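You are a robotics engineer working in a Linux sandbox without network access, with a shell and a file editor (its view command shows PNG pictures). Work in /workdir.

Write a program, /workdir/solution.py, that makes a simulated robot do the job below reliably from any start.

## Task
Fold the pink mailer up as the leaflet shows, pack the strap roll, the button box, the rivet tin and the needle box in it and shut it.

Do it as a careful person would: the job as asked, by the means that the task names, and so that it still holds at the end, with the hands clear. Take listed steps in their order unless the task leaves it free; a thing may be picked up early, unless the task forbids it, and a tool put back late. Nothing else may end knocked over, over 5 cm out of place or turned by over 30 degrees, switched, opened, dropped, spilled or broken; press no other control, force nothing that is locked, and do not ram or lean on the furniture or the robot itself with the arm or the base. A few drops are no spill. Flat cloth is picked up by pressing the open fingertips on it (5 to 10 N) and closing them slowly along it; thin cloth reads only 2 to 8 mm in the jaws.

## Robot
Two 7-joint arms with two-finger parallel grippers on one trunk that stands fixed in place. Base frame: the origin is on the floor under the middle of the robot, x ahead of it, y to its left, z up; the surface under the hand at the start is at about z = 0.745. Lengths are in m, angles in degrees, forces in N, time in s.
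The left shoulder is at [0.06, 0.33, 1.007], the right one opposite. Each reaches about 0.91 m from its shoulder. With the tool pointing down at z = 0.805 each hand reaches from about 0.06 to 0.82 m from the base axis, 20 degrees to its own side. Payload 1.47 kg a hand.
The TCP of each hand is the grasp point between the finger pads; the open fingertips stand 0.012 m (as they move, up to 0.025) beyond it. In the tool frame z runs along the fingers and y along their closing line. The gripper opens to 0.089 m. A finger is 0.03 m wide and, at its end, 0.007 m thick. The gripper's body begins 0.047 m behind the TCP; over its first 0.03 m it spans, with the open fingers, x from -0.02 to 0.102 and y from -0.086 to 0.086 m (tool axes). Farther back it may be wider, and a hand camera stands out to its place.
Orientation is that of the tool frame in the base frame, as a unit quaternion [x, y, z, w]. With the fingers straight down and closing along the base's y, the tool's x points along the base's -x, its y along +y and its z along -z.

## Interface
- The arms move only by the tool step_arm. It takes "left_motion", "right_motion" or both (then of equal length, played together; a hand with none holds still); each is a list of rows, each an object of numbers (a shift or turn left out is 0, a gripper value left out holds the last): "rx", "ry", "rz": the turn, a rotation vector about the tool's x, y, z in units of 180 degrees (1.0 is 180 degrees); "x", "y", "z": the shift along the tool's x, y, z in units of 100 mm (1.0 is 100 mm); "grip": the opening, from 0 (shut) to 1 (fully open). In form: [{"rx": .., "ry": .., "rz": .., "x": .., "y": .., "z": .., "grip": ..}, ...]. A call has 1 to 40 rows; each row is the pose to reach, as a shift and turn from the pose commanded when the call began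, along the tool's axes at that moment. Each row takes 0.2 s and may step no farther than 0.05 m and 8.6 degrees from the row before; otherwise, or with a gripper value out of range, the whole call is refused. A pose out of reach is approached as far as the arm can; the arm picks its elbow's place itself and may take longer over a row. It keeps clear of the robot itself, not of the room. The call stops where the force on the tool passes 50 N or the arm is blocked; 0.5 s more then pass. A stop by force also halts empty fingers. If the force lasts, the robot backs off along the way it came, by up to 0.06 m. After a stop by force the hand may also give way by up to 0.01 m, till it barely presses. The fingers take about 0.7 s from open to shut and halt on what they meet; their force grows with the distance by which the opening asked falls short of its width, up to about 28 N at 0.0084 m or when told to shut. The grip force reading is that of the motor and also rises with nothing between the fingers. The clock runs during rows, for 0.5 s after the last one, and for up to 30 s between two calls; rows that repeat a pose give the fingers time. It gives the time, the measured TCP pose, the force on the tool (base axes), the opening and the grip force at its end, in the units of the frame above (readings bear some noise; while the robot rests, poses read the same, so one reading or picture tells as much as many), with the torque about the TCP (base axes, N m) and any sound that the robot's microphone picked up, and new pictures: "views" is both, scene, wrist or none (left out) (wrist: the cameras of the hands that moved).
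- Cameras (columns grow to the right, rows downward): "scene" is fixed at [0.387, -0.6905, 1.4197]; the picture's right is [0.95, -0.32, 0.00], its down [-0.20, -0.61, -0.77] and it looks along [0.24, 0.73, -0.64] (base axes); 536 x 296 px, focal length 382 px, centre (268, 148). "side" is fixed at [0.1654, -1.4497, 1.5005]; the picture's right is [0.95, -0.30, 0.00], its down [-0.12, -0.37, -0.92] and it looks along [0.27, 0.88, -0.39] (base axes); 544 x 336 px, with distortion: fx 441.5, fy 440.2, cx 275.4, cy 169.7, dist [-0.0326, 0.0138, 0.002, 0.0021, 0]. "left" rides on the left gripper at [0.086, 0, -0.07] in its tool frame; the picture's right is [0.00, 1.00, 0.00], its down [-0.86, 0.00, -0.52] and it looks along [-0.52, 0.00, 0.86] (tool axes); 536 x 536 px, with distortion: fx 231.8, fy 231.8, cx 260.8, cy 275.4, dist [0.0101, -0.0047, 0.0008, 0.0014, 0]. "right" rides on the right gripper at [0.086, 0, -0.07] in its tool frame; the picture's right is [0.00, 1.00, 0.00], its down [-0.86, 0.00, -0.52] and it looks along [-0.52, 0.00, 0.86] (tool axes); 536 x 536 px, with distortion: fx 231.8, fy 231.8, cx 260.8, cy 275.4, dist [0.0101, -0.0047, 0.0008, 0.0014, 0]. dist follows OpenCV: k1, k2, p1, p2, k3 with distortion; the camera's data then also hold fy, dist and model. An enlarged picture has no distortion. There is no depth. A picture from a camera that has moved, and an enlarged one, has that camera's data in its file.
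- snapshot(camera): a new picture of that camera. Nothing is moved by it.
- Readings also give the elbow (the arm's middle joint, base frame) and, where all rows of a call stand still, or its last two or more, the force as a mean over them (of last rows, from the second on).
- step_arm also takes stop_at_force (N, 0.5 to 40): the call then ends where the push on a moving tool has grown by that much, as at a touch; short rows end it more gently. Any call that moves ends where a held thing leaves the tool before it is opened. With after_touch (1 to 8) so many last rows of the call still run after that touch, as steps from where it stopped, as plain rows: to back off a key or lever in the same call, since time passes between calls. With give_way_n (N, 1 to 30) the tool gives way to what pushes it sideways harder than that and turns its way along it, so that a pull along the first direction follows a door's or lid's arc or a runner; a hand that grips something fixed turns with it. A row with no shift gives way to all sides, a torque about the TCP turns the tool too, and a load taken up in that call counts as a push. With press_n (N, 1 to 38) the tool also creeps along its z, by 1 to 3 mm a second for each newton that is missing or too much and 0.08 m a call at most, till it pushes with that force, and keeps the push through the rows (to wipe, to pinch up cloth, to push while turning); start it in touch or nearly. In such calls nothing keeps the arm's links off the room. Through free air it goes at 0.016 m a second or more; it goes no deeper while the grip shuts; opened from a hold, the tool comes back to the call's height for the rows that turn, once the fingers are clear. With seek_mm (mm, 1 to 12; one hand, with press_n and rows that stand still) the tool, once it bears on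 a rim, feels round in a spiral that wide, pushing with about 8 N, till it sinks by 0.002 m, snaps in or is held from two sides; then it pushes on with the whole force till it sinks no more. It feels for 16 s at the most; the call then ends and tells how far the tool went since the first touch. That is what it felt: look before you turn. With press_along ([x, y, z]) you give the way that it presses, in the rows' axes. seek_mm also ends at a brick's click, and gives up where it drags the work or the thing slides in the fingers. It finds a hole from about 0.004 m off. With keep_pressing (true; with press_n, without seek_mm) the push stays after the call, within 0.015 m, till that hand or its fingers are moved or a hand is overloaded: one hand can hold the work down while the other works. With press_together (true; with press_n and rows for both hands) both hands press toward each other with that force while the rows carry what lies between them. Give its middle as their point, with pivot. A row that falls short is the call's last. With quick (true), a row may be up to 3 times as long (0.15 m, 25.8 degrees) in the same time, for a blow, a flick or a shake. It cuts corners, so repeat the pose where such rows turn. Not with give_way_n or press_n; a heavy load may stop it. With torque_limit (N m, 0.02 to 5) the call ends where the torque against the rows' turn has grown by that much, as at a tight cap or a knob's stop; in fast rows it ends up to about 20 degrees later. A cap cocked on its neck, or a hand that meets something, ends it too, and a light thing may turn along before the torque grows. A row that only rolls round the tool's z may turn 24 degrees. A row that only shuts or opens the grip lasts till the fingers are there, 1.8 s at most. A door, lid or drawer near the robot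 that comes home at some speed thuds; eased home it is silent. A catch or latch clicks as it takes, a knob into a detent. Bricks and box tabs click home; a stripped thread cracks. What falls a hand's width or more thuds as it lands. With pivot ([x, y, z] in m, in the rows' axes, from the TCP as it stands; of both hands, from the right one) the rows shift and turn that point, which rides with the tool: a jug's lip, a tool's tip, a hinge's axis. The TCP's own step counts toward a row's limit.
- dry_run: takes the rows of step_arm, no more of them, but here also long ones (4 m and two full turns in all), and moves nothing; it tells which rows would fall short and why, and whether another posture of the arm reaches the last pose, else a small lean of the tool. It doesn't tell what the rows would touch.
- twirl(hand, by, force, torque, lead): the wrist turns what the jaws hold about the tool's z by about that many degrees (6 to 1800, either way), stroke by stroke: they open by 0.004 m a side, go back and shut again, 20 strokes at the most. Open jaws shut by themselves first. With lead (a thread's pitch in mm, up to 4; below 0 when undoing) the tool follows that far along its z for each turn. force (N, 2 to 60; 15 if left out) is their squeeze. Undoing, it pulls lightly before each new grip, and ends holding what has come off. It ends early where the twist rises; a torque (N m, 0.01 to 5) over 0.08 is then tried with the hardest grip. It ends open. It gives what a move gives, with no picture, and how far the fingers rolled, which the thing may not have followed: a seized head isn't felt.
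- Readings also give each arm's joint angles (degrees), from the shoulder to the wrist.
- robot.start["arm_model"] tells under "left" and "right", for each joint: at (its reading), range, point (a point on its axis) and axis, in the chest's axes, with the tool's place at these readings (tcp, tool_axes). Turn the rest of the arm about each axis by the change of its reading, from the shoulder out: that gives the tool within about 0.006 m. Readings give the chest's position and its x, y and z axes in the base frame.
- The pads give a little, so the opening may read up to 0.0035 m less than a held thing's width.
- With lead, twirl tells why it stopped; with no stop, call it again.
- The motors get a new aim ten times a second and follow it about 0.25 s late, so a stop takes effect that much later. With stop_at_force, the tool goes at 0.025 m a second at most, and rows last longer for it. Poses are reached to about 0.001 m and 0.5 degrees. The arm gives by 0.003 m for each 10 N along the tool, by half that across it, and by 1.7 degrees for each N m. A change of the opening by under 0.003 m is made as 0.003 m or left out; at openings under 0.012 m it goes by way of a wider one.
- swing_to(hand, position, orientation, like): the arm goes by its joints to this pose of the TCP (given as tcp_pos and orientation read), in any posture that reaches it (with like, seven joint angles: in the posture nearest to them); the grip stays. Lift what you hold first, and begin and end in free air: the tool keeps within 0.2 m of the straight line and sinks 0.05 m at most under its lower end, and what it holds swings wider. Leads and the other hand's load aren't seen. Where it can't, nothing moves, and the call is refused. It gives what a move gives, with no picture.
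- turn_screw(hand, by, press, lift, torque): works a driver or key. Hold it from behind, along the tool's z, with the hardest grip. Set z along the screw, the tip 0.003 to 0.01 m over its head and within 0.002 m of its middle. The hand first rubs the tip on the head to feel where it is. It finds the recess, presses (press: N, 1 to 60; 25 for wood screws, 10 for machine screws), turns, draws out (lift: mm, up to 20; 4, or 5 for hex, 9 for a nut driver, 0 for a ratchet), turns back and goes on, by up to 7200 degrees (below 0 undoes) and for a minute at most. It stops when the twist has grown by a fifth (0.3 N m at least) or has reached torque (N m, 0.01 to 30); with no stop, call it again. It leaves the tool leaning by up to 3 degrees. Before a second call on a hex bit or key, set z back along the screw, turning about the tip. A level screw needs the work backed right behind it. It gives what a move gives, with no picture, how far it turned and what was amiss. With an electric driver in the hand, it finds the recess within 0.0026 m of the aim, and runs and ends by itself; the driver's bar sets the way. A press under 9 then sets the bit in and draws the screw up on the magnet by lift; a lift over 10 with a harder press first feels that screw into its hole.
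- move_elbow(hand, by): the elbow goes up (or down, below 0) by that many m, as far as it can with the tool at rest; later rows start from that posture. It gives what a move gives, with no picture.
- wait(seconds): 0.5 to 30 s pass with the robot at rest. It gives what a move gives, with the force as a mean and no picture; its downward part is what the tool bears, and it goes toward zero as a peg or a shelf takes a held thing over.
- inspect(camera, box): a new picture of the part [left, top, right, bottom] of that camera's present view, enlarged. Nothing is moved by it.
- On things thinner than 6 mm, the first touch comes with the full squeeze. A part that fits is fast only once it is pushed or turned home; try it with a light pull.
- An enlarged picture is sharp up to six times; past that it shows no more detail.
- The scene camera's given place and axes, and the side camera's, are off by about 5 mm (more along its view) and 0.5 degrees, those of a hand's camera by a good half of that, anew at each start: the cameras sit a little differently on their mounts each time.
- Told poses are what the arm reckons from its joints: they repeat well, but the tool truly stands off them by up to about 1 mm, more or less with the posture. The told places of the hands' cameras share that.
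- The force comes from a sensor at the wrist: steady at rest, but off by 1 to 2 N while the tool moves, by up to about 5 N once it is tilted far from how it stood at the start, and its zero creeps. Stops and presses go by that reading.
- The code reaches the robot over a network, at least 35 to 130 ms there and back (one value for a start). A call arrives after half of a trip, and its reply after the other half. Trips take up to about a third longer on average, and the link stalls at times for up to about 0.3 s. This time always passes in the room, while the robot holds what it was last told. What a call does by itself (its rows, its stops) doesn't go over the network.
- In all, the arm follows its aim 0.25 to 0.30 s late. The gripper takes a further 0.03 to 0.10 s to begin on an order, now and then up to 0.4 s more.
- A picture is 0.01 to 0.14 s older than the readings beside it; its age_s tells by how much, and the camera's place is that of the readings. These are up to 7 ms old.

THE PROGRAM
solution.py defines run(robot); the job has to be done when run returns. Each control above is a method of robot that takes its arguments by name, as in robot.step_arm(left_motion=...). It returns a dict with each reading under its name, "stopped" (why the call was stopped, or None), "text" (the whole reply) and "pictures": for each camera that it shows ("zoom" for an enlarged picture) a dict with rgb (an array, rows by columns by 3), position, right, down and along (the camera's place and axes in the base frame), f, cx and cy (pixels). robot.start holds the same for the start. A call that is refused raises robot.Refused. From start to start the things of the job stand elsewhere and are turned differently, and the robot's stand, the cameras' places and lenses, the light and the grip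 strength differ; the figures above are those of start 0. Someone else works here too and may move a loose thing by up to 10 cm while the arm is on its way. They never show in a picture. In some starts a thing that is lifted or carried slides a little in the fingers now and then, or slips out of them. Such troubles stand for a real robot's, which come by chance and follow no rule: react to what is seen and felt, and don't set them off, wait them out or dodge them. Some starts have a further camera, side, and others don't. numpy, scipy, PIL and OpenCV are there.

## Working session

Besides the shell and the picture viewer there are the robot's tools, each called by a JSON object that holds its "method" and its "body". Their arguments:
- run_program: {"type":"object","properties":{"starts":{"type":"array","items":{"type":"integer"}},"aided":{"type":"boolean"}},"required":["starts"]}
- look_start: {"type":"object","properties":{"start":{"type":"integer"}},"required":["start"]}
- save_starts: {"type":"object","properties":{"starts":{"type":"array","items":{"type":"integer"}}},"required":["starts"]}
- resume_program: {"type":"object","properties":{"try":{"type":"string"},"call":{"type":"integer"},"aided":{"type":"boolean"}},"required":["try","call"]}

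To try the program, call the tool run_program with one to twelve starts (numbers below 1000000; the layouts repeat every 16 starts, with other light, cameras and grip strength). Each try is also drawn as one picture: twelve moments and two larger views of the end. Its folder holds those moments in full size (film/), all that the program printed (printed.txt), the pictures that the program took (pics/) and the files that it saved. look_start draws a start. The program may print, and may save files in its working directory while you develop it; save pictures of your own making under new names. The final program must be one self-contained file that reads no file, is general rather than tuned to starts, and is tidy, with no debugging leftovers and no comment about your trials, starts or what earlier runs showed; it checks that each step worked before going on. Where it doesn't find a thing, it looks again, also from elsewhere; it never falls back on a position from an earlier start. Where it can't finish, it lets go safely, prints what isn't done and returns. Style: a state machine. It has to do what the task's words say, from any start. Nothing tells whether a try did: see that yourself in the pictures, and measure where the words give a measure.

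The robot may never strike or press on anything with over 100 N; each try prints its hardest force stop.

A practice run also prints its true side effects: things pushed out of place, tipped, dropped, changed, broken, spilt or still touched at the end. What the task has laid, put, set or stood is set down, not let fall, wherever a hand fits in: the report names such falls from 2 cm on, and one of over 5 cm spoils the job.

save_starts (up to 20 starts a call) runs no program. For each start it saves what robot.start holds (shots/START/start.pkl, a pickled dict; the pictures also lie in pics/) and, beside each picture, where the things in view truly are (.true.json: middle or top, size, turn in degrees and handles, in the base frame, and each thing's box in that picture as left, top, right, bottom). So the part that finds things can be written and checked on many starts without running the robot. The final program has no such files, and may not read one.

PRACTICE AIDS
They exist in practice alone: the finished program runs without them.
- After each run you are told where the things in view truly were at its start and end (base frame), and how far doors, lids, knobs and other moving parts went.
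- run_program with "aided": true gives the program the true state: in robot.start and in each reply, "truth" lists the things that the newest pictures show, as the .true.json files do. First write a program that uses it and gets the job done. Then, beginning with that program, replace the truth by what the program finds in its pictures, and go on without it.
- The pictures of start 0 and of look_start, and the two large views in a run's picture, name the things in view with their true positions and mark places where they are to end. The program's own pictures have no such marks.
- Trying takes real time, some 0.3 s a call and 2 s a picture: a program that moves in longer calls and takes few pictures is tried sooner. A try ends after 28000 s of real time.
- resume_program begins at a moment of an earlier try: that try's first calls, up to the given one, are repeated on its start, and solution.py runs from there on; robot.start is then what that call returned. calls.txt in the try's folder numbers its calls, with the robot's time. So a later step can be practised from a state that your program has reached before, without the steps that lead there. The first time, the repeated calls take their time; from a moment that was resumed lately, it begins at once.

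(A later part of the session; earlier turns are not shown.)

{"method": "run_program", "body": {"starts": [212,213,214,215,216,217,218,219,220,221,222,223], "aided": true}}

```text
start 212: the program ran to its end; ended at 554 s after 297 calls; force stops 0; side effects: none; picture: runs/077_start212/film.png
truly, at the start (base frame, m): pink mailer middle [0.556, -0.031, 0.746], turned -85.0 degrees; strap roll middle [0.663, 0.293, 0.76], turned -91.0 degrees; pink mailer inside top [0.56, -0.03, 0.748], turned -85.0 degrees; button box middle [0.573, 0.298, 0.759], turned -96.0 degrees; rivet tin middle [0.657, -0.366, 0.759], turned -65.0 degrees; needle box middle [0.573, -0.4, 0.758], turned -71.0 degrees; pink mailer left front ear middle [0.453, 0.083, 0.746], turned to -0.0 degrees (shut 90.0, open 0.0); pink mailer right inner wall middle [0.573, -0.229, 0.746], turned to 0.0 degrees (shut 90.0, open 0.0); pink mailer left wall top middle [0.541, 0.133, 0.746], turned to 0.0 degrees (shut 90.0, open 0.0); pink mailer left outer wall middle [0.544, 0.099, 0.746], turned to 0.0 degrees (shut 90.0, open 0.0); pink mailer left inner wall middle [0.538, 0.168, 0.746], turned to 0.0 degrees (shut 90.0, open 0.0); pink mailer right wall top middle [0.57, -0.195, 0.746], turned to 0.0 degrees (shut 90.0, open 0.0); notions tray middle [0.615, -0.383, 0.75], turned -68.0 degrees; pink mailer right outer wall middle [0.567, -0.16, 0.746], turned to 0.0 degrees (shut 90.0, open 0.0); pink mailer right back ear middle [0.658, -0.145, 0.746], turned to 0.0 degrees (shut 90.0, open 0.0); pink mailer right front ear middle [0.475, -0.161, 0.746], turned to -0.0 degrees (shut 90.0, open 0.0)
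truly, at the end (base frame, m): pink mailer middle [0.478, -0.038, 0.746], turned -89.0 degrees; strap roll middle [0.506, -0.001, 0.758], turned -131.0 degrees; pink mailer inside top [0.482, -0.038, 0.748], turned -89.0 degrees; button box middle [0.45, -0.002, 0.757], turned 89.0 degrees; rivet tin middle [0.512, -0.075, 0.757], turned -25.0 degrees; needle box middle [0.451, -0.075, 0.756], turned -88.0 degrees; pink mailer right wall top middle [0.479, -0.134, 0.809], turned to 91.3 degrees (shut 90.0, open 0.0); pink mailer left wall top middle [0.476, 0.057, 0.809], turned to 92.9 degrees (shut 90.0, open 0.0); pink mailer left front ear middle [0.442, 0.056, 0.777], turned to 89.5 degrees (shut 90.0, open 0.0); pink mailer right front ear middle [0.445, -0.134, 0.777], turned to 89.5 degrees (shut 90.0, open 0.0); pink mailer right outer wall middle [0.479, -0.137, 0.778], turned to 89.6 degrees (shut 90.0, open 0.0); pink mailer left outer wall middle [0.476, 0.06, 0.778], turned to 89.6 degrees (shut 90.0, open 0.0); pink mailer left lid wing middle [0.477, 0.047, 0.784], turned to 95.0 degrees (shut 90.0, open 0.0); pink mailer right lid wing middle [0.479, -0.123, 0.784], turned to 95.7 degrees (shut 90.0, open 0.0); pink mailer right inner wall middle [0.479, -0.13, 0.778], turned to 88.0 degrees (shut 90.0, open 0.0); pink mailer left inner wall middle [0.477, 0.053, 0.778], turned to 86.4 degrees (shut 90.0, open 0.0)
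truly, parts that move: pink mailer left front ear turns from 90 (shut) to 0 (open) degrees: -0 at the start, -0 to 169.3 on the way, 89.5 at the end; pink mailer right inner wall turns from 90 (shut) to 0 (open) degrees: 0 at the start, 0 to 109.1 on the way, 88 at the end; pink mailer left wall top turns from 90 (shut) to 0 (open) degrees: 0 at the start, 0 to 98.3 on the way, 92.9 at the end; pink mailer left outer wall turns from 90 (shut) to 0 (open) degrees: 0 at the start, 0 to 90.4 on the way, 89.6 at the end; pink mailer left inner wall turns from 90 (shut) to 0 (open) degrees: 0 at the start, 0 to 108.6 on the way, 86.4 at the end; pink mailer right wall top turns from 90 (shut) to 0 (open) degrees: 0 at the start, 0 to 92.6 on the way, 91.3 at the end; pink mailer right outer wall turns from 90 (shut) to 0 (open) degrees: 0 at the start, 0 to 90.4 on the way, 89.6 at the end; pink mailer right back ear turns from 90 (shut) to 0 (open) degrees: 0 at the start, -23.4 to 150.4 on the way, 89.6 at the end
The mailer is folded, packed and shut.

start 213: the program ran to its end; ended at 576 s after 295 calls; force stops 0; side effects: none; picture: runs/077_start213/film.png
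truly, at the start (base frame, m): pink mailer middle [0.588, 0.014, 0.746], turned -92.0 degrees; strap roll middle [0.653, 0.358, 0.76], turned -108.0 degrees; pink mailer inside top [0.592, 0.014, 0.748], turned -92.0 degrees; button box middle [0.569, 0.39, 0.759], turned -113.0 degrees; rivet tin middle [0.634, -0.345, 0.759], turned -98.0 degrees; needle box middle [0.546, -0.328, 0.758], turned -104.0 degrees; pink mailer right front ear middle [0.492, -0.105, 0.746], turned to -0.0 degrees (shut 90.0, open 0.0); pink mailer right inner wall middle [0.581, -0.185, 0.746], turned to 0.0 degrees (shut 90.0, open 0.0); pink mailer right wall top middle [0.582, -0.151, 0.746], turned to 0.0 degrees (shut 90.0, open 0.0); pink mailer right outer wall middle [0.583, -0.116, 0.746], turned to 0.0 degrees (shut 90.0, open 0.0); notions tray middle [0.59, -0.337, 0.75], turned -101.0 degrees; pink mailer right back ear middle [0.675, -0.112, 0.746], turned to 0.0 degrees (shut 90.0, open 0.0); pink mailer front wall middle [0.495, 0.017, 0.746], turned to 0.0 degrees (shut 90.0, open 0.0); pink mailer left front ear middle [0.501, 0.139, 0.746], turned to -0.0 degrees (shut 90.0, open 0.0); pink mailer left outer wall middle [0.592, 0.144, 0.746], turned to 0.0 degrees (shut 90.0, open 0.0); pink mailer left wall top middle [0.594, 0.178, 0.746], turned to 0.0 degrees (shut 90.0, open 0.0)
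truly, at the end (base frame, m): pink mailer middle [0.475, 0.008, 0.746], turned -85.0 degrees; strap roll middle [0.504, 0.047, 0.758], turned -147.0 degrees; pink mailer inside top [0.479, 0.008, 0.748], turned -85.0 degrees; button box middle [0.445, 0.042, 0.757], turned 94.0 degrees; rivet tin middle [0.513, -0.024, 0.757], turned -53.0 degrees; needle box middle [0.455, -0.03, 0.756], turned -84.0 degrees; pink mailer right wall top middle [0.484, -0.087, 0.809], turned to 92.8 degrees (shut 90.0, open 0.0); pink mailer left wall top middle [0.467, 0.102, 0.809], turned to 92.9 degrees (shut 90.0, open 0.0); pink mailer right front ear middle [0.45, -0.09, 0.777], turned to 89.5 degrees (shut 90.0, open 0.0); pink mailer left front ear middle [0.433, 0.099, 0.777], turned to 89.5 degrees (shut 90.0, open 0.0); pink mailer right outer wall middle [0.484, -0.091, 0.778], turned to 89.6 degrees (shut 90.0, open 0.0); pink mailer left outer wall middle [0.467, 0.106, 0.778], turned to 89.6 degrees (shut 90.0, open 0.0); pink mailer right lid wing middle [0.483, -0.077, 0.784], turned to 95.5 degrees (shut 90.0, open 0.0); pink mailer right inner wall middle [0.483, -0.083, 0.778], turned to 86.5 degrees (shut 90.0, open 0.0); pink mailer left lid wing middle [0.468, 0.092, 0.784], turned to 95.4 degrees (shut 90.0, open 0.0); pink mailer left inner wall middle [0.467, 0.099, 0.778], turned to 86.5 degrees (shut 90.0, open 0.0)
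truly, parts that move: pink mailer right front ear turns from 90 (shut) to 0 (open) degrees: -0 at the start, -0 to 163.8 on the way, 89.5 at the end; pink mailer right inner wall turns from 90 (shut) to 0 (open) degrees: 0 at the start, 0 to 109.5 on the way, 86.5 at the end; pink mailer right wall top turns from 90 (shut) to 0 (open) degrees: 0 at the start, 0 to 98.7 on the way, 92.8 at the end; pink mailer right outer wall turns from 90 (shut) to 0 (open) degrees: 0 at the start, 0 to 90.4 on the way, 89.6 at the end; pink mailer right back ear turns from 90 (shut) to 0 (open) degrees: 0 at the start, -23.6 to 152.9 on the way, 89.6 at the end; pink mailer front wall turns from 90 (shut) to 0 (open) degrees: 0 at the start, 0 to 133.9 on the way, 89.2 at the end; pink mailer left front ear turns from 90 (shut) to 0 (open) degrees: -0 at the start, -0 to 165.5 on the way, 89.5 at the end; pink mailer left outer wall turns from 90 (shut) to 0 (open) degrees: 0 at the start, 0 to 90.4 on the way, 89.6 at the end
The mailer is folded, packed and shut.

start 214: the program ran to its end; ended at 568 s after 297 calls; force stops 0; side effects: none; picture: runs/077_start214/film.png
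truly, at the start (base frame, m): pink mailer middle [0.579, -0.148, 0.746], turned -99.0 degrees; strap roll middle [0.643, 0.185, 0.76], turned -94.0 degrees; pink mailer inside top [0.583, -0.148, 0.748], turned -99.0 degrees; button box middle [0.554, 0.195, 0.759], turned -100.0 degrees; rivet tin middle [0.635, -0.505, 0.759], turned -113.0 degrees; needle box middle [0.555, -0.466, 0.758], turned -119.0 degrees; pink mailer right inner wall middle [0.547, -0.344, 0.746], turned to 0.0 degrees (shut 90.0, open 0.0); pink mailer right front ear middle [0.469, -0.254, 0.746], turned to -0.0 degrees (shut 90.0, open 0.0); pink mailer right wall top middle [0.553, -0.31, 0.746], turned to 0.0 degrees (shut 90.0, open 0.0); pink mailer right outer wall middle [0.558, -0.276, 0.746], turned to 0.0 degrees (shut 90.0, open 0.0); pink mailer left front ear middle [0.508, -0.012, 0.746], turned to -0.0 degrees (shut 90.0, open 0.0); notions tray middle [0.595, -0.486, 0.75], turned -116.0 degrees; pink mailer right back ear middle [0.65, -0.283, 0.746], turned to 0.0 degrees (shut 90.0, open 0.0); pink mailer left inner wall middle [0.61, 0.049, 0.746], turned to 0.0 degrees (shut 90.0, open 0.0); trim tray middle [0.598, 0.19, 0.75], turned -97.0 degrees; pink mailer left wall top middle [0.605, 0.015, 0.746], turned to 0.0 degrees (shut 90.0, open 0.0)
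truly, at the end (base frame, m): pink mailer middle [0.484, -0.131, 0.746], turned -83.0 degrees; strap roll middle [0.511, -0.091, 0.758], turned -128.0 degrees; pink mailer inside top [0.488, -0.13, 0.748], turned -83.0 degrees; button box middle [0.453, -0.096, 0.757], turned 96.0 degrees; rivet tin middle [0.523, -0.162, 0.757], turned -66.0 degrees; needle box middle [0.466, -0.173, 0.756], turned -82.0 degrees; pink mailer right wall top middle [0.495, -0.225, 0.809], turned to 93.2 degrees (shut 90.0, open 0.0); pink mailer left wall top middle [0.472, -0.036, 0.809], turned to 93.1 degrees (shut 90.0, open 0.0); pink mailer right front ear middle [0.461, -0.229, 0.777], turned to 89.5 degrees (shut 90.0, open 0.0); pink mailer left front ear middle [0.438, -0.04, 0.777], turned to 89.5 degrees (shut 90.0, open 0.0); pink mailer right outer wall middle [0.496, -0.229, 0.778], turned to 89.6 degrees (shut 90.0, open 0.0); pink mailer left outer wall middle [0.472, -0.033, 0.778], turned to 89.6 degrees (shut 90.0, open 0.0); pink mailer right lid wing middle [0.494, -0.215, 0.784], turned to 96.0 degrees (shut 90.0, open 0.0); pink mailer right inner wall middle [0.495, -0.221, 0.778], turned to 86.1 degrees (shut 90.0, open 0.0); pink mailer left lid wing middle [0.474, -0.046, 0.784], turned to 95.4 degrees (shut 90.0, open 0.0); pink mailer left inner wall middle [0.473, -0.04, 0.778], turned to 86.2 degrees (shut 90.0, open 0.0)
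truly, parts that move: pink mailer right inner wall turns from 90 (shut) to 0 (open) degrees: 0 at the start, 0 to 108.7 on the way, 86.1 at the end; pink mailer right front ear turns from 90 (shut) to 0 (open) degrees: -0 at the start, -0 to 162.5 on the way, 89.5 at the end; pink mailer right wall top turns from 90 (shut) to 0 (open) degrees: 0 at the start, 0 to 99.1 on the way, 93.2 at the end; pink mailer right outer wall turns from 90 (shut) to 0 (open) degrees: 0 at the start, 0 to 90.4 on the way, 89.6 at the end; pink mailer left front ear turns from 90 (shut) to 0 (open) degrees: -0 at the start, -0 to 169.2 on the way, 89.5 at the end; pink mailer right back ear turns from 90 (shut) to 0 (open) degrees: 0 at the start, -23.6 to 153.5 on the way, 89.6 at the end; pink mailer left inner wall turns from 90 (shut) to 0 (open) degrees: 0 at the start, 0 to 108.8 on the way, 86.2 at the end; pink mailer left wall top turns from 90 (shut) to 0 (open) degrees: 0 at the start, 0 to 98.4 on the way, 93.1 at the end
The mailer is folded, packed and shut.

start 215: the program ran to its end; ended at 589 s after 300 calls; force stops 0; side effects: none; picture: runs/077_start215/film.png
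truly, at the start (base frame, m): pink mailer middle [0.524, -0.024, 0.746], turned -80.0 degrees; strap roll middle [0.604, 0.308, 0.76], turned -96.0 degrees; pink mailer inside top [0.528, -0.024, 0.748], turned -80.0 degrees; button box middle [0.515, 0.322, 0.759], turned -102.0 degrees; rivet tin middle [0.606, -0.345, 0.759], turned -84.0 degrees; needle box middle [0.516, -0.351, 0.758], turned -89.0 degrees; pink mailer right front ear middle [0.455, -0.161, 0.746], turned to -0.0 degrees (shut 90.0, open 0.0); pink mailer right outer wall middle [0.547, -0.152, 0.746], turned to 0.0 degrees (shut 90.0, open 0.0); pink mailer front wall middle [0.432, -0.041, 0.746], turned to 0.0 degrees (shut 90.0, open 0.0); pink mailer right wall top middle [0.553, -0.187, 0.746], turned to 0.0 degrees (shut 90.0, open 0.0); pink mailer right inner wall middle [0.559, -0.22, 0.746], turned to 0.0 degrees (shut 90.0, open 0.0); pink mailer left inner wall middle [0.489, 0.172, 0.746], turned to 0.0 degrees (shut 90.0, open 0.0); pink mailer left wall top middle [0.495, 0.138, 0.746], turned to 0.0 degrees (shut 90.0, open 0.0); pink mailer left front ear middle [0.412, 0.08, 0.746], turned to -0.0 degrees (shut 90.0, open 0.0); pink mailer left outer wall middle [0.501, 0.104, 0.746], turned to 0.0 degrees (shut 90.0, open 0.0); pink mailer right back ear middle [0.635, -0.129, 0.746], turned to 0.0 degrees (shut 90.0, open 0.0)
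truly, at the end (base frame, m): pink mailer middle [0.471, -0.024, 0.746], turned -84.0 degrees; strap roll middle [0.496, 0.016, 0.758], turned -130.0 degrees; pink mailer inside top [0.475, -0.023, 0.748], turned -84.0 degrees; button box middle [0.441, 0.011, 0.757], turned 95.0 degrees; rivet tin middle [0.509, -0.056, 0.757], turned -40.0 degrees; needle box middle [0.452, -0.064, 0.756], turned -84.0 degrees; pink mailer left wall top middle [0.461, 0.071, 0.809], turned to 92.5 degrees (shut 90.0, open 0.0); pink mailer right wall top middle [0.481, -0.118, 0.809], turned to 92.4 degrees (shut 90.0, open 0.0); pink mailer right front ear middle [0.447, -0.122, 0.777], turned to 89.5 degrees (shut 90.0, open 0.0); pink mailer left front ear middle [0.427, 0.067, 0.777], turned to 89.5 degrees (shut 90.0, open 0.0); pink mailer left outer wall middle [0.461, 0.074, 0.778], turned to 89.6 degrees (shut 90.0, open 0.0); pink mailer right outer wall middle [0.482, -0.122, 0.778], turned to 89.6 degrees (shut 90.0, open 0.0); pink mailer left lid wing middle [0.463, 0.06, 0.784], turned to 96.9 degrees (shut 90.0, open 0.0); pink mailer left inner wall middle [0.462, 0.067, 0.778], turned to 86.9 degrees (shut 90.0, open 0.0); pink mailer right inner wall middle [0.481, -0.114, 0.778], turned to 86.9 degrees (shut 90.0, open 0.0); pink mailer right lid wing middle [0.48, -0.107, 0.784], turned to 97.9 degrees (shut 90.0, open 0.0)
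truly, parts that move: pink mailer right front ear turns from 90 (shut) to 0 (open) degrees: -0 at the start, -0 to 168.1 on the way, 89.5 at the end; pink mailer right outer wall turns from 90 (shut) to 0 (open) degrees: 0 at the start, 0 to 90.4 on the way, 89.6 at the end; pink mailer front wall turns from 90 (shut) to 0 (open) degrees: 0 at the start, 0 to 133.9 on the way, 89.2 at the end; pink mailer right wall top turns from 90 (shut) to 0 (open) degrees: 0 at the start, 0 to 98.2 on the way, 92.4 at the end; pink mailer right inner wall turns from 90 (shut) to 0 (open) degrees: 0 at the start, 0 to 108.7 on the way, 86.9 at the end; pink mailer left inner wall turns from 90 (shut) to 0 (open) degrees: 0 at the start, 0 to 109 on the way, 86.9 at the end; pink mailer left wall top turns from 90 (shut) to 0 (open) degrees: 0 at the start, 0 to 98.3 on the way, 92.5 at the end; pink mailer left front ear turns from 90 (shut) to 0 (open) degrees: -0 at the start, -0 to 166.3 on the way, 89.5 at the end
The mailer is folded, packed and shut.

start 216: the program ran to its end; ended at 561 s after 300 calls; force stops 0; side effects: none; picture: runs/077_start216/film.png
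truly, at the start (base frame, m): pink mailer middle [0.445, -0.045, 0.746], turned -104.0 degrees; strap roll middle [0.545, 0.335, 0.76], turned -70.0 degrees; pink mailer inside top [0.449, -0.046, 0.748], turned -104.0 degrees; button box middle [0.459, 0.308, 0.759], turned -75.0 degrees; rivet tin middle [0.562, -0.34, 0.759], turned -78.0 degrees; needle box middle [0.474, -0.355, 0.758], turned -83.0 degrees; pink mailer left inner wall middle [0.491, 0.148, 0.746], turned to 0.0 degrees (shut 90.0, open 0.0); pink mailer left wall top middle [0.483, 0.115, 0.746], turned to 0.0 degrees (shut 90.0, open 0.0); pink mailer left front ear middle [0.384, 0.095, 0.746], turned to -0.0 degrees (shut 90.0, open 0.0); pink mailer left outer wall middle [0.475, 0.081, 0.746], turned to 0.0 degrees (shut 90.0, open 0.0); pink mailer right outer wall middle [0.414, -0.172, 0.746], turned to 0.0 degrees (shut 90.0, open 0.0); pink mailer right wall top middle [0.406, -0.206, 0.746], turned to 0.0 degrees (shut 90.0, open 0.0); pink mailer right inner wall middle [0.398, -0.239, 0.746], turned to 0.0 degrees (shut 90.0, open 0.0); pink mailer right back ear middle [0.505, -0.186, 0.746], turned to 0.0 degrees (shut 90.0, open 0.0); pink mailer left back ear middle [0.562, 0.052, 0.746], turned to 0.0 degrees (shut 90.0, open 0.0); trim tray middle [0.502, 0.321, 0.75], turned -72.0 degrees
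truly, at the end (base frame, m): pink mailer middle [0.498, -0.026, 0.746], turned -84.0 degrees; strap roll middle [0.528, 0.014, 0.758], turned -105.0 degrees; pink mailer inside top [0.502, -0.025, 0.748], turned -84.0 degrees; button box middle [0.472, 0.011, 0.757], turned 95.0 degrees; rivet tin middle [0.536, -0.058, 0.757], turned -33.0 degrees; needle box middle [0.479, -0.066, 0.756], turned -84.0 degrees; pink mailer right wall top middle [0.508, -0.121, 0.81], turned to 90.4 degrees (shut 90.0, open 0.0); pink mailer left wall top middle [0.489, 0.069, 0.809], turned to 92.7 degrees (shut 90.0, open 0.0); pink mailer right front ear middle [0.474, -0.124, 0.777], turned to 89.5 degrees (shut 90.0, open 0.0); pink mailer left front ear middle [0.454, 0.065, 0.777], turned to 89.5 degrees (shut 90.0, open 0.0); pink mailer right outer wall middle [0.508, -0.124, 0.778], turned to 89.6 degrees (shut 90.0, open 0.0); pink mailer left outer wall middle [0.488, 0.072, 0.778], turned to 89.6 degrees (shut 90.0, open 0.0); notions tray middle [0.518, -0.348, 0.75], turned -80.0 degrees; pink mailer right lid wing middle [0.507, -0.11, 0.784], turned to 95.5 degrees (shut 90.0, open 0.0); pink mailer right inner wall middle [0.507, -0.117, 0.778], turned to 89.0 degrees (shut 90.0, open 0.0); pink mailer left lid wing middle [0.49, 0.058, 0.784], turned to 95.9 degrees (shut 90.0, open 0.0)
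truly, parts that move: pink mailer left inner wall turns from 90 (shut) to 0 (open) degrees: 0 at the start, 0 to 109.1 on the way, 86.6 at the end; pink mailer left wall top turns from 90 (shut) to 0 (open) degrees: 0 at the start, 0 to 98.4 on the way, 92.7 at the end; pink mailer left front ear turns from 90 (shut) to 0 (open) degrees: -0 at the start, -0 to 164.7 on the way, 89.5 at the end; pink mailer left outer wall turns from 90 (shut) to 0 (open) degrees: 0 at the start, -0.1 to 90.4 on the way, 89.6 at the end; pink mailer right outer wall turns from 90 (shut) to 0 (open) degrees: 0 at the start, 0 to 90.4 on the way, 89.6 at the end; pink mailer right wall top turns from 90 (shut) to 0 (open) degrees: 0 at the start, 0 to 98.9 on the way, 90.4 at the end; pink mailer right inner wall turns from 90 (shut) to 0 (open) degrees: 0 at the start, 0 to 110 on the way, 89 at the end; pink mailer right back ear turns from 90 (shut) to 0 (open) degrees: 0 at the start, -23.6 to 153.8 on the way, 89.6 at the end
The mailer is folded, packed and shut.

start 217: the program ran to its end; ended at 600 s after 322 calls; force stops 0; side effects: none; picture: runs/077_start217/film.png
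truly, at the start (base frame, m): pink mailer middle [0.522, 0.032, 0.746], turned -119.0 degrees; strap roll middle [0.614, 0.369, 0.76], turned -83.0 degrees; pink mailer inside top [0.526, 0.03, 0.748], turned -119.0 degrees; button box middle [0.525, 0.363, 0.759], turned -88.0 degrees; rivet tin middle [0.596, -0.335, 0.759], turned -94.0 degrees; needle box middle [0.507, -0.325, 0.758], turned -99.0 degrees; pink mailer right inner wall middle [0.425, -0.142, 0.746], turned to 0.0 degrees (shut 90.0, open 0.0); pink mailer right wall top middle [0.442, -0.112, 0.746], turned to 0.0 degrees (shut 90.0, open 0.0); pink mailer right outer wall middle [0.459, -0.081, 0.746], turned to 0.0 degrees (shut 90.0, open 0.0); pink mailer right back ear middle [0.543, -0.119, 0.746], turned to 0.0 degrees (shut 90.0, open 0.0); pink mailer right front ear middle [0.383, -0.03, 0.746], turned to -0.0 degrees (shut 90.0, open 0.0); pink mailer right lid wing middle [0.631, -0.155, 0.746], turned to 0.0 degrees (shut 90.0, open 0.0); pink mailer left front ear middle [0.502, 0.184, 0.746], turned to -0.0 degrees (shut 90.0, open 0.0); notions tray middle [0.551, -0.33, 0.75], turned -96.0 degrees; pink mailer back wall middle [0.604, -0.013, 0.746], turned to -0.0 degrees (shut 90.0, open 0.0); pink mailer front wall middle [0.442, 0.078, 0.746], turned to 0.0 degrees (shut 90.0, open 0.0)
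truly, at the end (base frame, m): pink mailer middle [0.462, 0.014, 0.746], turned -85.0 degrees; strap roll middle [0.487, 0.055, 0.758], turned -115.0 degrees; pink mailer inside top [0.466, 0.015, 0.748], turned -85.0 degrees; button box middle [0.431, 0.051, 0.757], turned 93.0 degrees; rivet tin middle [0.499, -0.019, 0.757], turned -49.0 degrees; needle box middle [0.443, -0.025, 0.756], turned -83.0 degrees; pink mailer right wall top middle [0.471, -0.08, 0.809], turned to 92.0 degrees (shut 90.0, open 0.0); pink mailer left wall top middle [0.454, 0.109, 0.809], turned to 93.0 degrees (shut 90.0, open 0.0); pink mailer right front ear middle [0.436, -0.083, 0.777], turned to 89.5 degrees (shut 90.0, open 0.0); pink mailer left front ear middle [0.419, 0.106, 0.777], turned to 89.5 degrees (shut 90.0, open 0.0); pink mailer right outer wall middle [0.471, -0.084, 0.778], turned to 89.6 degrees (shut 90.0, open 0.0); pink mailer left outer wall middle [0.453, 0.113, 0.778], turned to 89.6 degrees (shut 90.0, open 0.0); pink mailer right lid wing middle [0.47, -0.069, 0.784], turned to 97.4 degrees (shut 90.0, open 0.0); pink mailer right inner wall middle [0.47, -0.077, 0.778], turned to 87.4 degrees (shut 90.0, open 0.0); pink mailer left lid wing middle [0.455, 0.098, 0.784], turned to 96.9 degrees (shut 90.0, open 0.0); pink mailer left inner wall middle [0.454, 0.105, 0.778], turned to 86.4 degrees (shut 90.0, open 0.0)
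truly, parts that move: pink mailer right inner wall turns from 90 (shut) to 0 (open) degrees: 0 at the start, 0 to 108.5 on the way, 87.4 at the end; pink mailer right wall top turns from 90 (shut) to 0 (open) degrees: 0 at the start, 0 to 98.4 on the way, 92 at the end; pink mailer right outer wall turns from 90 (shut) to 0 (open) degrees: 0 at the start, 0 to 90.4 on the way, 89.6 at the end; pink mailer right back ear turns from 90 (shut) to 0 (open) degrees: 0 at the start, -23 to 152.1 on the way, 89.6 at the end; pink mailer right front ear turns from 90 (shut) to 0 (open) degrees: -0 at the start, -0 to 171.2 on the way, 89.5 at the end; pink mailer right lid wing turns from 90 (shut) to 0 (open) degrees: 0 at the start, 0 to 169 on the way, 97.4 at the end; pink mailer left front ear turns from 90 (shut) to 0 (open) degrees: -0 at the start, -0.1 to 168.2 on the way, 89.5 at the end; pink mailer back wall turns from 90 (shut) to 0 (open) degrees: -0 at the start, -0 to 146.1 on the way, 91.2 at the end
423 lift TROUBLE a finger came down on something instead of beside the needle box
The mailer is folded, packed and shut.

start 218: the program ran to its end; ended at 755 s after 398 calls; force stops 0; side effects: none; picture: runs/077_start218/film.png
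truly, at the start (base frame, m): pink mailer middle [0.395, 0.012, 0.746], turned -97.0 degrees; strap roll middle [0.51, 0.338, 0.76], turned -92.0 degrees; pink mailer inside top [0.399, 0.011, 0.748], turned -97.0 degrees; button box middle [0.421, 0.345, 0.759], turned -97.0 degrees; rivet tin middle [0.495, -0.32, 0.759], turned -92.0 degrees; needle box middle [0.406, -0.312, 0.758], turned -97.0 degrees; pink mailer right inner wall middle [0.37, -0.186, 0.746], turned to 0.0 degrees (shut 90.0, open 0.0); pink mailer right wall top middle [0.374, -0.152, 0.746], turned to 0.0 degrees (shut 90.0, open 0.0); pink mailer right back ear middle [0.47, -0.121, 0.746], turned to 0.0 degrees (shut 90.0, open 0.0); pink mailer right outer wall middle [0.378, -0.117, 0.746], turned to 0.0 degrees (shut 90.0, open 0.0); notions tray middle [0.45, -0.316, 0.75], turned -95.0 degrees; pink mailer right lid wing middle [0.565, -0.121, 0.746], turned to 0.0 degrees (shut 90.0, open 0.0); pink mailer right front ear middle [0.288, -0.098, 0.746], turned to -0.0 degrees (shut 90.0, open 0.0); pink mailer left outer wall middle [0.412, 0.141, 0.746], turned to 0.0 degrees (shut 90.0, open 0.0); pink mailer left front ear middle [0.32, 0.145, 0.746], turned to -0.0 degrees (shut 90.0, open 0.0); pink mailer left wall top middle [0.416, 0.175, 0.746], turned to 0.0 degrees (shut 90.0, open 0.0)
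truly, at the end (base frame, m): pink mailer middle [0.408, 0.0, 0.746], turned -79.0 degrees; strap roll middle [0.433, 0.043, 0.758], turned -124.0 degrees; pink mailer inside top [0.412, 0.0, 0.748], turned -79.0 degrees; button box middle [0.375, 0.035, 0.757], turned 98.0 degrees; rivet tin middle [0.45, -0.032, 0.757], turned -35.0 degrees; needle box middle [0.393, -0.044, 0.756], turned -78.0 degrees; pink mailer right wall top middle [0.426, -0.094, 0.809], turned to 91.2 degrees (shut 90.0, open 0.0); pink mailer left wall top middle [0.39, 0.093, 0.809], turned to 92.5 degrees (shut 90.0, open 0.0); pink mailer right front ear middle [0.392, -0.1, 0.777], turned to 89.5 degrees (shut 90.0, open 0.0); pink mailer left front ear middle [0.357, 0.087, 0.777], turned to 89.5 degrees (shut 90.0, open 0.0); pink mailer right outer wall middle [0.427, -0.097, 0.778], turned to 89.6 degrees (shut 90.0, open 0.0); notions tray middle [0.451, -0.316, 0.75], turned -95.0 degrees; pink mailer left outer wall middle [0.39, 0.097, 0.778], turned to 89.6 degrees (shut 90.0, open 0.0); pink mailer right lid wing middle [0.425, -0.083, 0.784], turned to 96.0 degrees (shut 90.0, open 0.0); pink mailer right inner wall middle [0.425, -0.09, 0.778], turned to 88.1 degrees (shut 90.0, open 0.0); pink mailer left lid wing middle [0.393, 0.083, 0.784], turned to 96.2 degrees (shut 90.0, open 0.0)
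truly, parts that move: pink mailer right inner wall turns from 90 (shut) to 0 (open) degrees: 0 at the start, 0 to 109.2 on the way, 88.1 at the end; pink mailer right wall top turns from 90 (shut) to 0 (open) degrees: 0 at the start, 0 to 97.6 on the way, 91.2 at the end; pink mailer right back ear turns from 90 (shut) to 0 (open) degrees: 0 at the start, -20.9 to 152.9 on the way, 89.5 at the end; pink mailer right outer wall turns from 90 (shut) to 0 (open) degrees: 0 at the start, 0 to 90.4 on the way, 89.6 at the end; pink mailer right lid wing turns from 90 (shut) to 0 (open) degrees: 0 at the start, 0 to 168.1 on the way, 96 at the end; pink mailer right front ear turns from 90 (shut) to 0 (open) degrees: -0 at the start, -0 to 166 on the way, 89.5 at the end; pink mailer left outer wall turns from 90 (shut) to 0 (open) degrees: 0 at the start, 0 to 90.4 on the way, 89.6 at the end; pink mailer left front ear turns from 90 (shut) to 0 (open) degrees: -0 at the start, -0.1 to 166.7 on the way, 89.5 at the end
557 shut TROUBLE the lid does not stay shut
606 shut TROUBLE the lid does not stay shut
655 shut TROUBLE the lid does not stay shut
704 shut TROUBLE the lid does not stay shut
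The mailer is folded, packed and shut.

start 219: the program ran to its end; ended at 586 s after 297 calls; force stops 0; side effects: none; picture: runs/077_start219/film.png
truly, at the start (base frame, m): pink mailer middle [0.476, -0.126, 0.746], turned -111.0 degrees; strap roll middle [0.541, 0.231, 0.76], turned -88.0 degrees; pink mailer inside top [0.48, -0.127, 0.748], turned -111.0 degrees; button box middle [0.451, 0.232, 0.759], turned -93.0 degrees; rivet tin middle [0.566, -0.48, 0.759], turned -77.0 degrees; needle box middle [0.478, -0.497, 0.758], turned -82.0 degrees; pink mailer left front ear middle [0.434, 0.021, 0.746], turned to -0.0 degrees (shut 90.0, open 0.0); pink mailer right inner wall middle [0.405, -0.312, 0.746], turned to 0.0 degrees (shut 90.0, open 0.0); pink mailer right wall top middle [0.418, -0.28, 0.746], turned to 0.0 degrees (shut 90.0, open 0.0); pink mailer left inner wall middle [0.547, 0.061, 0.746], turned to 0.0 degrees (shut 90.0, open 0.0); pink mailer left wall top middle [0.535, 0.029, 0.746], turned to 0.0 degrees (shut 90.0, open 0.0); trim tray middle [0.496, 0.231, 0.75], turned -91.0 degrees; pink mailer right outer wall middle [0.43, -0.247, 0.746], turned to 0.0 degrees (shut 90.0, open 0.0); pink mailer left outer wall middle [0.523, -0.004, 0.746], turned to 0.0 degrees (shut 90.0, open 0.0); pink mailer right back ear middle [0.518, -0.273, 0.746], turned to 0.0 degrees (shut 90.0, open 0.0); pink mailer right front ear middle [0.347, -0.207, 0.746], turned to -0.0 degrees (shut 90.0, open 0.0)
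truly, at the end (base frame, m): pink mailer middle [0.481, -0.111, 0.746], turned -90.0 degrees; strap roll middle [0.511, -0.072, 0.758], turned -127.0 degrees; pink mailer inside top [0.485, -0.111, 0.748], turned -90.0 degrees; button box middle [0.456, -0.073, 0.757], turned 88.0 degrees; rivet tin middle [0.516, -0.145, 0.757], turned -37.0 degrees; needle box middle [0.46, -0.149, 0.756], turned -88.0 degrees; pink mailer right wall top middle [0.482, -0.207, 0.81], turned to 90.1 degrees (shut 90.0, open 0.0); pink mailer left wall top middle [0.481, -0.016, 0.809], turned to 92.8 degrees (shut 90.0, open 0.0); pink mailer right front ear middle [0.447, -0.207, 0.777], turned to 89.5 degrees (shut 90.0, open 0.0); pink mailer left front ear middle [0.446, -0.016, 0.777], turned to 89.5 degrees (shut 90.0, open 0.0); pink mailer right outer wall middle [0.482, -0.21, 0.778], turned to 89.6 degrees (shut 90.0, open 0.0); pink mailer left outer wall middle [0.481, -0.013, 0.778], turned to 89.6 degrees (shut 90.0, open 0.0); pink mailer right inner wall middle [0.482, -0.203, 0.778], turned to 89.3 degrees (shut 90.0, open 0.0); pink mailer right lid wing middle [0.482, -0.195, 0.784], turned to 97.8 degrees (shut 90.0, open 0.0); pink mailer left lid wing middle [0.481, -0.027, 0.784], turned to 95.8 degrees (shut 90.0, open 0.0); pink mailer left inner wall middle [0.481, -0.02, 0.778], turned to 86.6 degrees (shut 90.0, open 0.0)
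truly, parts that move: pink mailer left front ear turns from 90 (shut) to 0 (open) degrees: -0 at the start, -0.1 to 164.1 on the way, 89.5 at the end; pink mailer right inner wall turns from 90 (shut) to 0 (open) degrees: 0 at the start, 0 to 108.7 on the way, 89.3 at the end; pink mailer right wall top turns from 90 (shut) to 0 (open) degrees: 0 at the start, 0 to 94.8 on the way, 90.1 at the end; pink mailer left inner wall turns from 90 (shut) to 0 (open) degrees: 0 at the start, 0 to 109 on the way, 86.6 at the end; pink mailer left wall top turns from 90 (shut) to 0 (open) degrees: 0 at the start, 0 to 98.3 on the way, 92.8 at the end; pink mailer right outer wall turns from 90 (shut) to 0 (open) degrees: 0 at the start, 0 to 90.4 on the way, 89.6 at the end; pink mailer left outer wall turns from 90 (shut) to 0 (open) degrees: 0 at the start, 0 to 90.5 on the way, 89.6 at the end; pink mailer right back ear turns from 90 (shut) to 0 (open) degrees: 0 at the start, -24 to 151.6 on the way, 89.6 at the end
The mailer is folded, packed and shut.

start 220: the program ran to its end; ended at 568 s after 294 calls; force stops 0; side effects: none; picture: runs/077_start220/film.png
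truly, at the start (base frame, m): pink mailer middle [0.487, 0.047, 0.746], turned -76.0 degrees; strap roll middle [0.541, 0.429, 0.76], turned -83.0 degrees; pink mailer inside top [0.491, 0.048, 0.748], turned -76.0 degrees; button box middle [0.451, 0.422, 0.759], turned -88.0 degrees; rivet tin middle [0.551, -0.266, 0.759], turned -74.0 degrees; needle box middle [0.463, -0.287, 0.758], turned -80.0 degrees; pink mailer right front ear middle [0.427, -0.094, 0.746], turned to -0.0 degrees (shut 90.0, open 0.0); pink mailer right outer wall middle [0.518, -0.08, 0.746], turned to 0.0 degrees (shut 90.0, open 0.0); pink mailer right wall top middle [0.526, -0.113, 0.746], turned to 0.0 degrees (shut 90.0, open 0.0); pink mailer left inner wall middle [0.44, 0.24, 0.746], turned to 0.0 degrees (shut 90.0, open 0.0); pink mailer right inner wall middle [0.534, -0.147, 0.746], turned to 0.0 degrees (shut 90.0, open 0.0); pink mailer left wall top middle [0.448, 0.207, 0.746], turned to 0.0 degrees (shut 90.0, open 0.0); pink mailer left outer wall middle [0.456, 0.173, 0.746], turned to 0.0 degrees (shut 90.0, open 0.0); pink mailer front wall middle [0.397, 0.025, 0.746], turned to 0.0 degrees (shut 90.0, open 0.0); pink mailer left back ear middle [0.547, 0.187, 0.746], turned to 0.0 degrees (shut 90.0, open 0.0); pink mailer right back ear middle [0.605, -0.05, 0.746], turned to 0.0 degrees (shut 90.0, open 0.0)
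truly, at the end (base frame, m): pink mailer middle [0.487, 0.08, 0.746], turned -94.0 degrees; strap roll middle [0.522, 0.115, 0.758], turned -128.0 degrees; pink mailer inside top [0.491, 0.08, 0.748], turned -94.0 degrees; button box middle [0.467, 0.122, 0.757], turned 84.0 degrees; rivet tin middle [0.519, 0.043, 0.757], turned -33.0 degrees; needle box middle [0.462, 0.044, 0.756], turned -93.0 degrees; pink mailer left wall top middle [0.495, 0.175, 0.809], turned to 92.1 degrees (shut 90.0, open 0.0); pink mailer right wall top middle [0.48, -0.015, 0.809], turned to 93.0 degrees (shut 90.0, open 0.0); pink mailer left front ear middle [0.46, 0.178, 0.777], turned to 89.5 degrees (shut 90.0, open 0.0); pink mailer right front ear middle [0.446, -0.012, 0.777], turned to 89.5 degrees (shut 90.0, open 0.0); pink mailer left outer wall middle [0.495, 0.178, 0.778], turned to 89.6 degrees (shut 90.0, open 0.0); pink mailer right outer wall middle [0.48, -0.018, 0.778], turned to 89.6 degrees (shut 90.0, open 0.0); pink mailer left lid wing middle [0.494, 0.165, 0.784], turned to 95.1 degrees (shut 90.0, open 0.0); pink mailer right lid wing middle [0.481, -0.004, 0.784], turned to 96.3 degrees (shut 90.0, open 0.0); pink mailer left inner wall middle [0.494, 0.171, 0.778], turned to 87.2 degrees (shut 90.0, open 0.0); pink mailer right inner wall middle [0.48, -0.011, 0.778], turned to 86.3 degrees (shut 90.0, open 0.0)
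truly, parts that move: pink mailer right front ear turns from 90 (shut) to 0 (open) degrees: -0 at the start, -0 to 166.9 on the way, 89.5 at the end; pink mailer right outer wall turns from 90 (shut) to 0 (open) degrees: 0 at the start, 0 to 90.5 on the way, 89.6 at the end; pink mailer right wall top turns from 90 (shut) to 0 (open) degrees: 0 at the start, 0 to 98.3 on the way, 93 at the end; pink mailer left inner wall turns from 90 (shut) to 0 (open) degrees: 0 at the start, 0 to 109 on the way, 87.2 at the end; pink mailer right inner wall turns from 90 (shut) to 0 (open) degrees: 0 at the start, 0 to 108.3 on the way, 86.3 at the end; pink mailer left wall top turns from 90 (shut) to 0 (open) degrees: 0 at the start, 0 to 93.7 on the way, 92.1 at the end; pink mailer left outer wall turns from 90 (shut) to 0 (open) degrees: 0 at the start, 0 to 90.4 on the way, 89.6 at the end; pink mailer front wall turns from 90 (shut) to 0 (open) degrees: 0 at the start, 0 to 134 on the way, 89.2 at the end
The mailer is folded, packed and shut.

start 221: the program ran to its end; ended at 576 s after 299 calls; force stops 0; side effects: none; picture: runs/077_start221/film.png
truly, at the start (base frame, m): pink mailer middle [0.485, -0.081, 0.746], turned -71.0 degrees; strap roll middle [0.596, 0.268, 0.76], turned -99.0 degrees; pink mailer inside top [0.489, -0.079, 0.748], turned -71.0 degrees; button box middle [0.508, 0.286, 0.759], turned -104.0 degrees; rivet tin middle [0.603, -0.405, 0.759], turned -77.0 degrees; needle box middle [0.515, -0.422, 0.758], turned -82.0 degrees; pink mailer right inner wall middle [0.551, -0.269, 0.746], turned to 0.0 degrees (shut 90.0, open 0.0); pink mailer right wall top middle [0.54, -0.236, 0.746], turned to 0.0 degrees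 (shut 90.0, open 0.0); pink mailer left inner wall middle [0.42, 0.107, 0.746], turned to 0.0 degrees (shut 90.0, open 0.0); pink mailer right front ear middle [0.439, -0.226, 0.746], turned to -0.0 degrees (shut 90.0, open 0.0); notions tray middle [0.559, -0.414, 0.75], turned -79.0 degrees; pink mailer left wall top middle [0.431, 0.075, 0.746], turned to 0.0 degrees (shut 90.0, open 0.0); pink mailer right outer wall middle [0.528, -0.203, 0.746], turned to 0.0 degrees (shut 90.0, open 0.0); pink mailer left outer wall middle [0.443, 0.042, 0.746], turned to 0.0 degrees (shut 90.0, open 0.0); pink mailer left back ear middle [0.532, 0.065, 0.746], turned to 0.0 degrees (shut 90.0, open 0.0); pink mailer left front ear middle [0.359, 0.005, 0.746], turned to -0.0 degrees (shut 90.0, open 0.0)
truly, at the end (base frame, m): pink mailer middle [0.481, -0.07, 0.746], turned -86.0 degrees; strap roll middle [0.509, -0.031, 0.758], turned -135.0 degrees; pink mailer inside top [0.485, -0.07, 0.748], turned -86.0 degrees; button box middle [0.457, -0.035, 0.757], turned 92.0 degrees; rivet tin middle [0.518, -0.102, 0.757], turned -27.0 degrees; needle box middle [0.461, -0.109, 0.756], turned -85.0 degrees; pink mailer right wall top middle [0.488, -0.165, 0.809], turned to 92.3 degrees (shut 90.0, open 0.0); pink mailer left wall top middle [0.475, 0.025, 0.809], turned to 92.7 degrees (shut 90.0, open 0.0); pink mailer right front ear middle [0.453, -0.167, 0.777], turned to 89.5 degrees (shut 90.0, open 0.0); pink mailer left front ear middle [0.441, 0.022, 0.777], turned to 89.5 degrees (shut 90.0, open 0.0); pink mailer right outer wall middle [0.488, -0.169, 0.778], turned to 89.6 degrees (shut 90.0, open 0.0); pink mailer left outer wall middle [0.475, 0.028, 0.778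], turned to 89.6 degrees (shut 90.0, open 0.0); pink mailer right inner wall middle [0.487, -0.161, 0.778], turned to 87.0 degrees (shut 90.0, open 0.0); pink mailer right lid wing middle [0.487, -0.154, 0.784], turned to 98.1 degrees (shut 90.0, open 0.0); pink mailer left lid wing middle [0.476, 0.014, 0.784], turned to 95.8 degrees (shut 90.0, open 0.0); pink mailer left inner wall middle [0.475, 0.021, 0.778], turned to 86.7 degrees (shut 90.0, open 0.0)
truly, parts that move: pink mailer right inner wall turns from 90 (shut) to 0 (open) degrees: 0 at the start, 0 to 108.8 on the way, 87 at the end; pink mailer right wall top turns from 90 (shut) to 0 (open) degrees: 0 at the start, 0 to 94.9 on the way, 92.3 at the end; pink mailer left inner wall turns from 90 (shut) to 0 (open) degrees: 0 at the start, 0 to 108.8 on the way, 86.7 at the end; pink mailer right front ear turns from 90 (shut) to 0 (open) degrees: -0 at the start, -0 to 166.4 on the way, 89.5 at the end; pink mailer left wall top turns from 90 (shut) to 0 (open) degrees: 0 at the start, 0 to 99 on the way, 92.7 at the end; pink mailer right outer wall turns from 90 (shut) to 0 (open) degrees: 0 at the start, 0 to 90.4 on the way, 89.6 at the end; pink mailer left outer wall turns from 90 (shut) to 0 (open) degrees: 0 at the start, -0.1 to 90.4 on the way, 89.6 at the end; pink mailer left back ear turns from 90 (shut) to 0 (open) degrees: 0 at the start, -9.6 to 158.3 on the way, 89.6 at the end
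The mailer is folded, packed and shut.

start 222: the program ran to its end; ended at 565 s after 299 calls; force stops 0; side effects: none; picture: runs/077_start222/film.png
truly, at the start (base frame, m): pink mailer middle [0.564, 0.084, 0.746], turned -67.0 degrees; strap roll middle [0.64, 0.408, 0.76], turned -82.0 degrees; pink mailer inside top [0.567, 0.085, 0.748], turned -67.0 degrees; button box middle [0.55, 0.4, 0.759], turned -87.0 degrees; rivet tin middle [0.635, -0.301, 0.759], turned -104.0 degrees; needle box middle [0.549, -0.276, 0.758], turned -109.0 degrees; pink mailer right front ear middle [0.526, -0.064, 0.746], turned to -0.0 degrees (shut 90.0, open 0.0); pink mailer left front ear middle [0.432, 0.161, 0.746], turned to -0.0 degrees (shut 90.0, open 0.0); pink mailer front wall middle [0.478, 0.048, 0.746], turned to 0.0 degrees (shut 90.0, open 0.0); pink mailer left wall top middle [0.5, 0.236, 0.746], turned to 0.0 degrees (shut 90.0, open 0.0); pink mailer left inner wall middle [0.487, 0.268, 0.746], turned to 0.0 degrees (shut 90.0, open 0.0); pink mailer right outer wall middle [0.614, -0.036, 0.746], turned to 0.0 degrees (shut 90.0, open 0.0); pink mailer left outer wall middle [0.514, 0.204, 0.746], turned to 0.0 degrees (shut 90.0, open 0.0); pink mailer right wall top middle [0.627, -0.068, 0.746], turned to 0.0 degrees (shut 90.0, open 0.0); pink mailer right inner wall middle [0.64, -0.1, 0.746], turned to 0.0 degrees (shut 90.0, open 0.0); notions tray middle [0.592, -0.288, 0.75], turned -106.0 degrees
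truly, at the end (base frame, m): pink mailer middle [0.485, 0.063, 0.746], turned -96.0 degrees; strap roll middle [0.521, 0.095, 0.758], turned -128.0 degrees; pink mailer inside top [0.489, 0.062, 0.748], turned -96.0 degrees; button box middle [0.464, 0.101, 0.757], turned 83.0 degrees; rivet tin middle [0.516, 0.024, 0.757], turned -69.0 degrees; needle box middle [0.457, 0.029, 0.756], turned -95.0 degrees; pink mailer left wall top middle [0.494, 0.157, 0.809], turned to 92.5 degrees (shut 90.0, open 0.0); pink mailer right wall top middle [0.475, -0.032, 0.809], turned to 92.6 degrees (shut 90.0, open 0.0); pink mailer left front ear middle [0.46, 0.161, 0.777], turned to 89.5 degrees (shut 90.0, open 0.0); pink mailer right front ear middle [0.441, -0.029, 0.777], turned to 89.5 degrees (shut 90.0, open 0.0); pink mailer left outer wall middle [0.494, 0.161, 0.778], turned to 89.6 degrees (shut 90.0, open 0.0); pink mailer right outer wall middle [0.475, -0.035, 0.778], turned to 89.6 degrees (shut 90.0, open 0.0); pink mailer left lid wing middle [0.493, 0.146, 0.784], turned to 97.0 degrees (shut 90.0, open 0.0); pink mailer right lid wing middle [0.477, -0.021, 0.784], turned to 97.3 degrees (shut 90.0, open 0.0); pink mailer left inner wall middle [0.494, 0.154, 0.778], turned to 86.9 degrees (shut 90.0, open 0.0); pink mailer right inner wall middle [0.476, -0.028, 0.778], turned to 86.7 degrees (shut 90.0, open 0.0)
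truly, parts that move: pink mailer right front ear turns from 90 (shut) to 0 (open) degrees: -0 at the start, -0 to 162.3 on the way, 89.5 at the end; pink mailer left front ear turns from 90 (shut) to 0 (open) degrees: -0 at the start, -0 to 167.8 on the way, 89.5 at the end; pink mailer front wall turns from 90 (shut) to 0 (open) degrees: 0 at the start, 0 to 133.8 on the way, 89.2 at the end; pink mailer left wall top turns from 90 (shut) to 0 (open) degrees: 0 at the start, 0 to 94 on the way, 92.5 at the end; pink mailer left inner wall turns from 90 (shut) to 0 (open) degrees: 0 at the start, 0 to 109.6 on the way, 86.9 at the end; pink mailer right outer wall turns from 90 (shut) to 0 (open) degrees: 0 at the start, -0.2 to 90.5 on the way, 89.6 at the end; pink mailer left outer wall turns from 90 (shut) to 0 (open) degrees: 0 at the start, 0 to 90.4 on the way, 89.6 at the end; pink mailer right wall top turns from 90 (shut) to 0 (open) degrees: 0 at the start, 0 to 98.3 on the way, 92.6 at the end
The mailer is folded, packed and shut.

start 223: the program ran to its end; ended at 586 s after 298 calls; force stops 0; side effects: none; picture: runs/077_start223/film.png
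truly, at the start (base frame, m): pink mailer middle [0.553, 0.03, 0.746], turned -82.0 degrees; strap roll middle [0.673, 0.368, 0.76], turned -111.0 degrees; pink mailer inside top [0.557, 0.031, 0.748], turned -82.0 degrees; button box middle [0.591, 0.404, 0.759], turned -116.0 degrees; rivet tin middle [0.658, -0.337, 0.759], turned -89.0 degrees; needle box middle [0.568, -0.335, 0.758], turned -94.0 degrees; pink mailer right front ear middle [0.48, -0.104, 0.746], turned to -0.0 degrees (shut 90.0, open 0.0); pink mailer right wall top middle [0.577, -0.133, 0.746], turned to 0.0 degrees (shut 90.0, open 0.0); pink mailer right outer wall middle [0.572, -0.098, 0.746], turned to 0.0 degrees (shut 90.0, open 0.0); pink mailer right inner wall middle [0.582, -0.167, 0.746], turned to 0.0 degrees (shut 90.0, open 0.0); pink mailer front wall middle [0.461, 0.017, 0.746], turned to 0.0 degrees (shut 90.0, open 0.0); pink mailer left front ear middle [0.444, 0.138, 0.746], turned to -0.0 degrees (shut 90.0, open 0.0); pink mailer left wall top middle [0.529, 0.193, 0.746], turned to 0.0 degrees (shut 90.0, open 0.0); pink mailer left inner wall middle [0.524, 0.227, 0.746], turned to 0.0 degrees (shut 90.0, open 0.0); pink mailer left outer wall middle [0.534, 0.159, 0.746], turned to 0.0 degrees (shut 90.0, open 0.0); pink mailer right back ear middle [0.661, -0.078, 0.746], turned to 0.0 degrees (shut 90.0, open 0.0)
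truly, at the end (base frame, m): pink mailer middle [0.467, -0.001, 0.746], turned -86.0 degrees; strap roll middle [0.493, 0.036, 0.758], turned -148.0 degrees; pink mailer inside top [0.471, -0.001, 0.748], turned -86.0 degrees; button box middle [0.438, 0.033, 0.757], turned 93.0 degrees; rivet tin middle [0.503, -0.035, 0.757], turned -46.0 degrees; needle box middle [0.446, -0.041, 0.756], turned -85.0 degrees; pink mailer right wall top middle [0.474, -0.096, 0.809], turned to 92.6 degrees (shut 90.0, open 0.0); pink mailer left wall top middle [0.46, 0.094, 0.809], turned to 91.7 degrees (shut 90.0, open 0.0); pink mailer right front ear middle [0.439, -0.099, 0.777], turned to 89.5 degrees (shut 90.0, open 0.0); pink mailer left front ear middle [0.425, 0.091, 0.777], turned to 89.5 degrees (shut 90.0, open 0.0); pink mailer right outer wall middle [0.474, -0.099, 0.778], turned to 89.6 degrees (shut 90.0, open 0.0); pink mailer left outer wall middle [0.459, 0.097, 0.778], turned to 89.6 degrees (shut 90.0, open 0.0); pink mailer right lid wing middle [0.473, -0.085, 0.784], turned to 96.5 degrees (shut 90.0, open 0.0); pink mailer left lid wing middle [0.461, 0.084, 0.784], turned to 94.6 degrees (shut 90.0, open 0.0); pink mailer right inner wall middle [0.474, -0.092, 0.778], turned to 86.7 degrees (shut 90.0, open 0.0); pink mailer left inner wall middle [0.46, 0.09, 0.778], turned to 87.7 degrees (shut 90.0, open 0.0)
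truly, parts that move: pink mailer right front ear turns from 90 (shut) to 0 (open) degrees: -0 at the start, -0 to 167.4 on the way, 89.5 at the end; pink mailer right wall top turns from 90 (shut) to 0 (open) degrees: 0 at the start, 0 to 98 on the way, 92.6 at the end; pink mailer right outer wall turns from 90 (shut) to 0 (open) degrees: 0 at the start, 0 to 90.4 on the way, 89.6 at the end; pink mailer right inner wall turns from 90 (shut) to 0 (open) degrees: 0 at the start, 0 to 109.7 on the way, 86.7 at the end; pink mailer front wall turns from 90 (shut) to 0 (open) degrees: 0 at the start, 0 to 134 on the way, 89.2 at the end; pink mailer left front ear turns from 90 (shut) to 0 (open) degrees: -0 at the start, -0 to 168 on the way, 89.5 at the end; pink mailer left wall top turns from 90 (shut) to 0 (open) degrees: 0 at the start, 0 to 98.3 on the way, 91.7 at the end; pink mailer left inner wall turns from 90 (shut) to 0 (open) degrees: 0 at the start, 0 to 108.8 on the way, 87.7 at the end
The mailer is folded, packed and shut.
```

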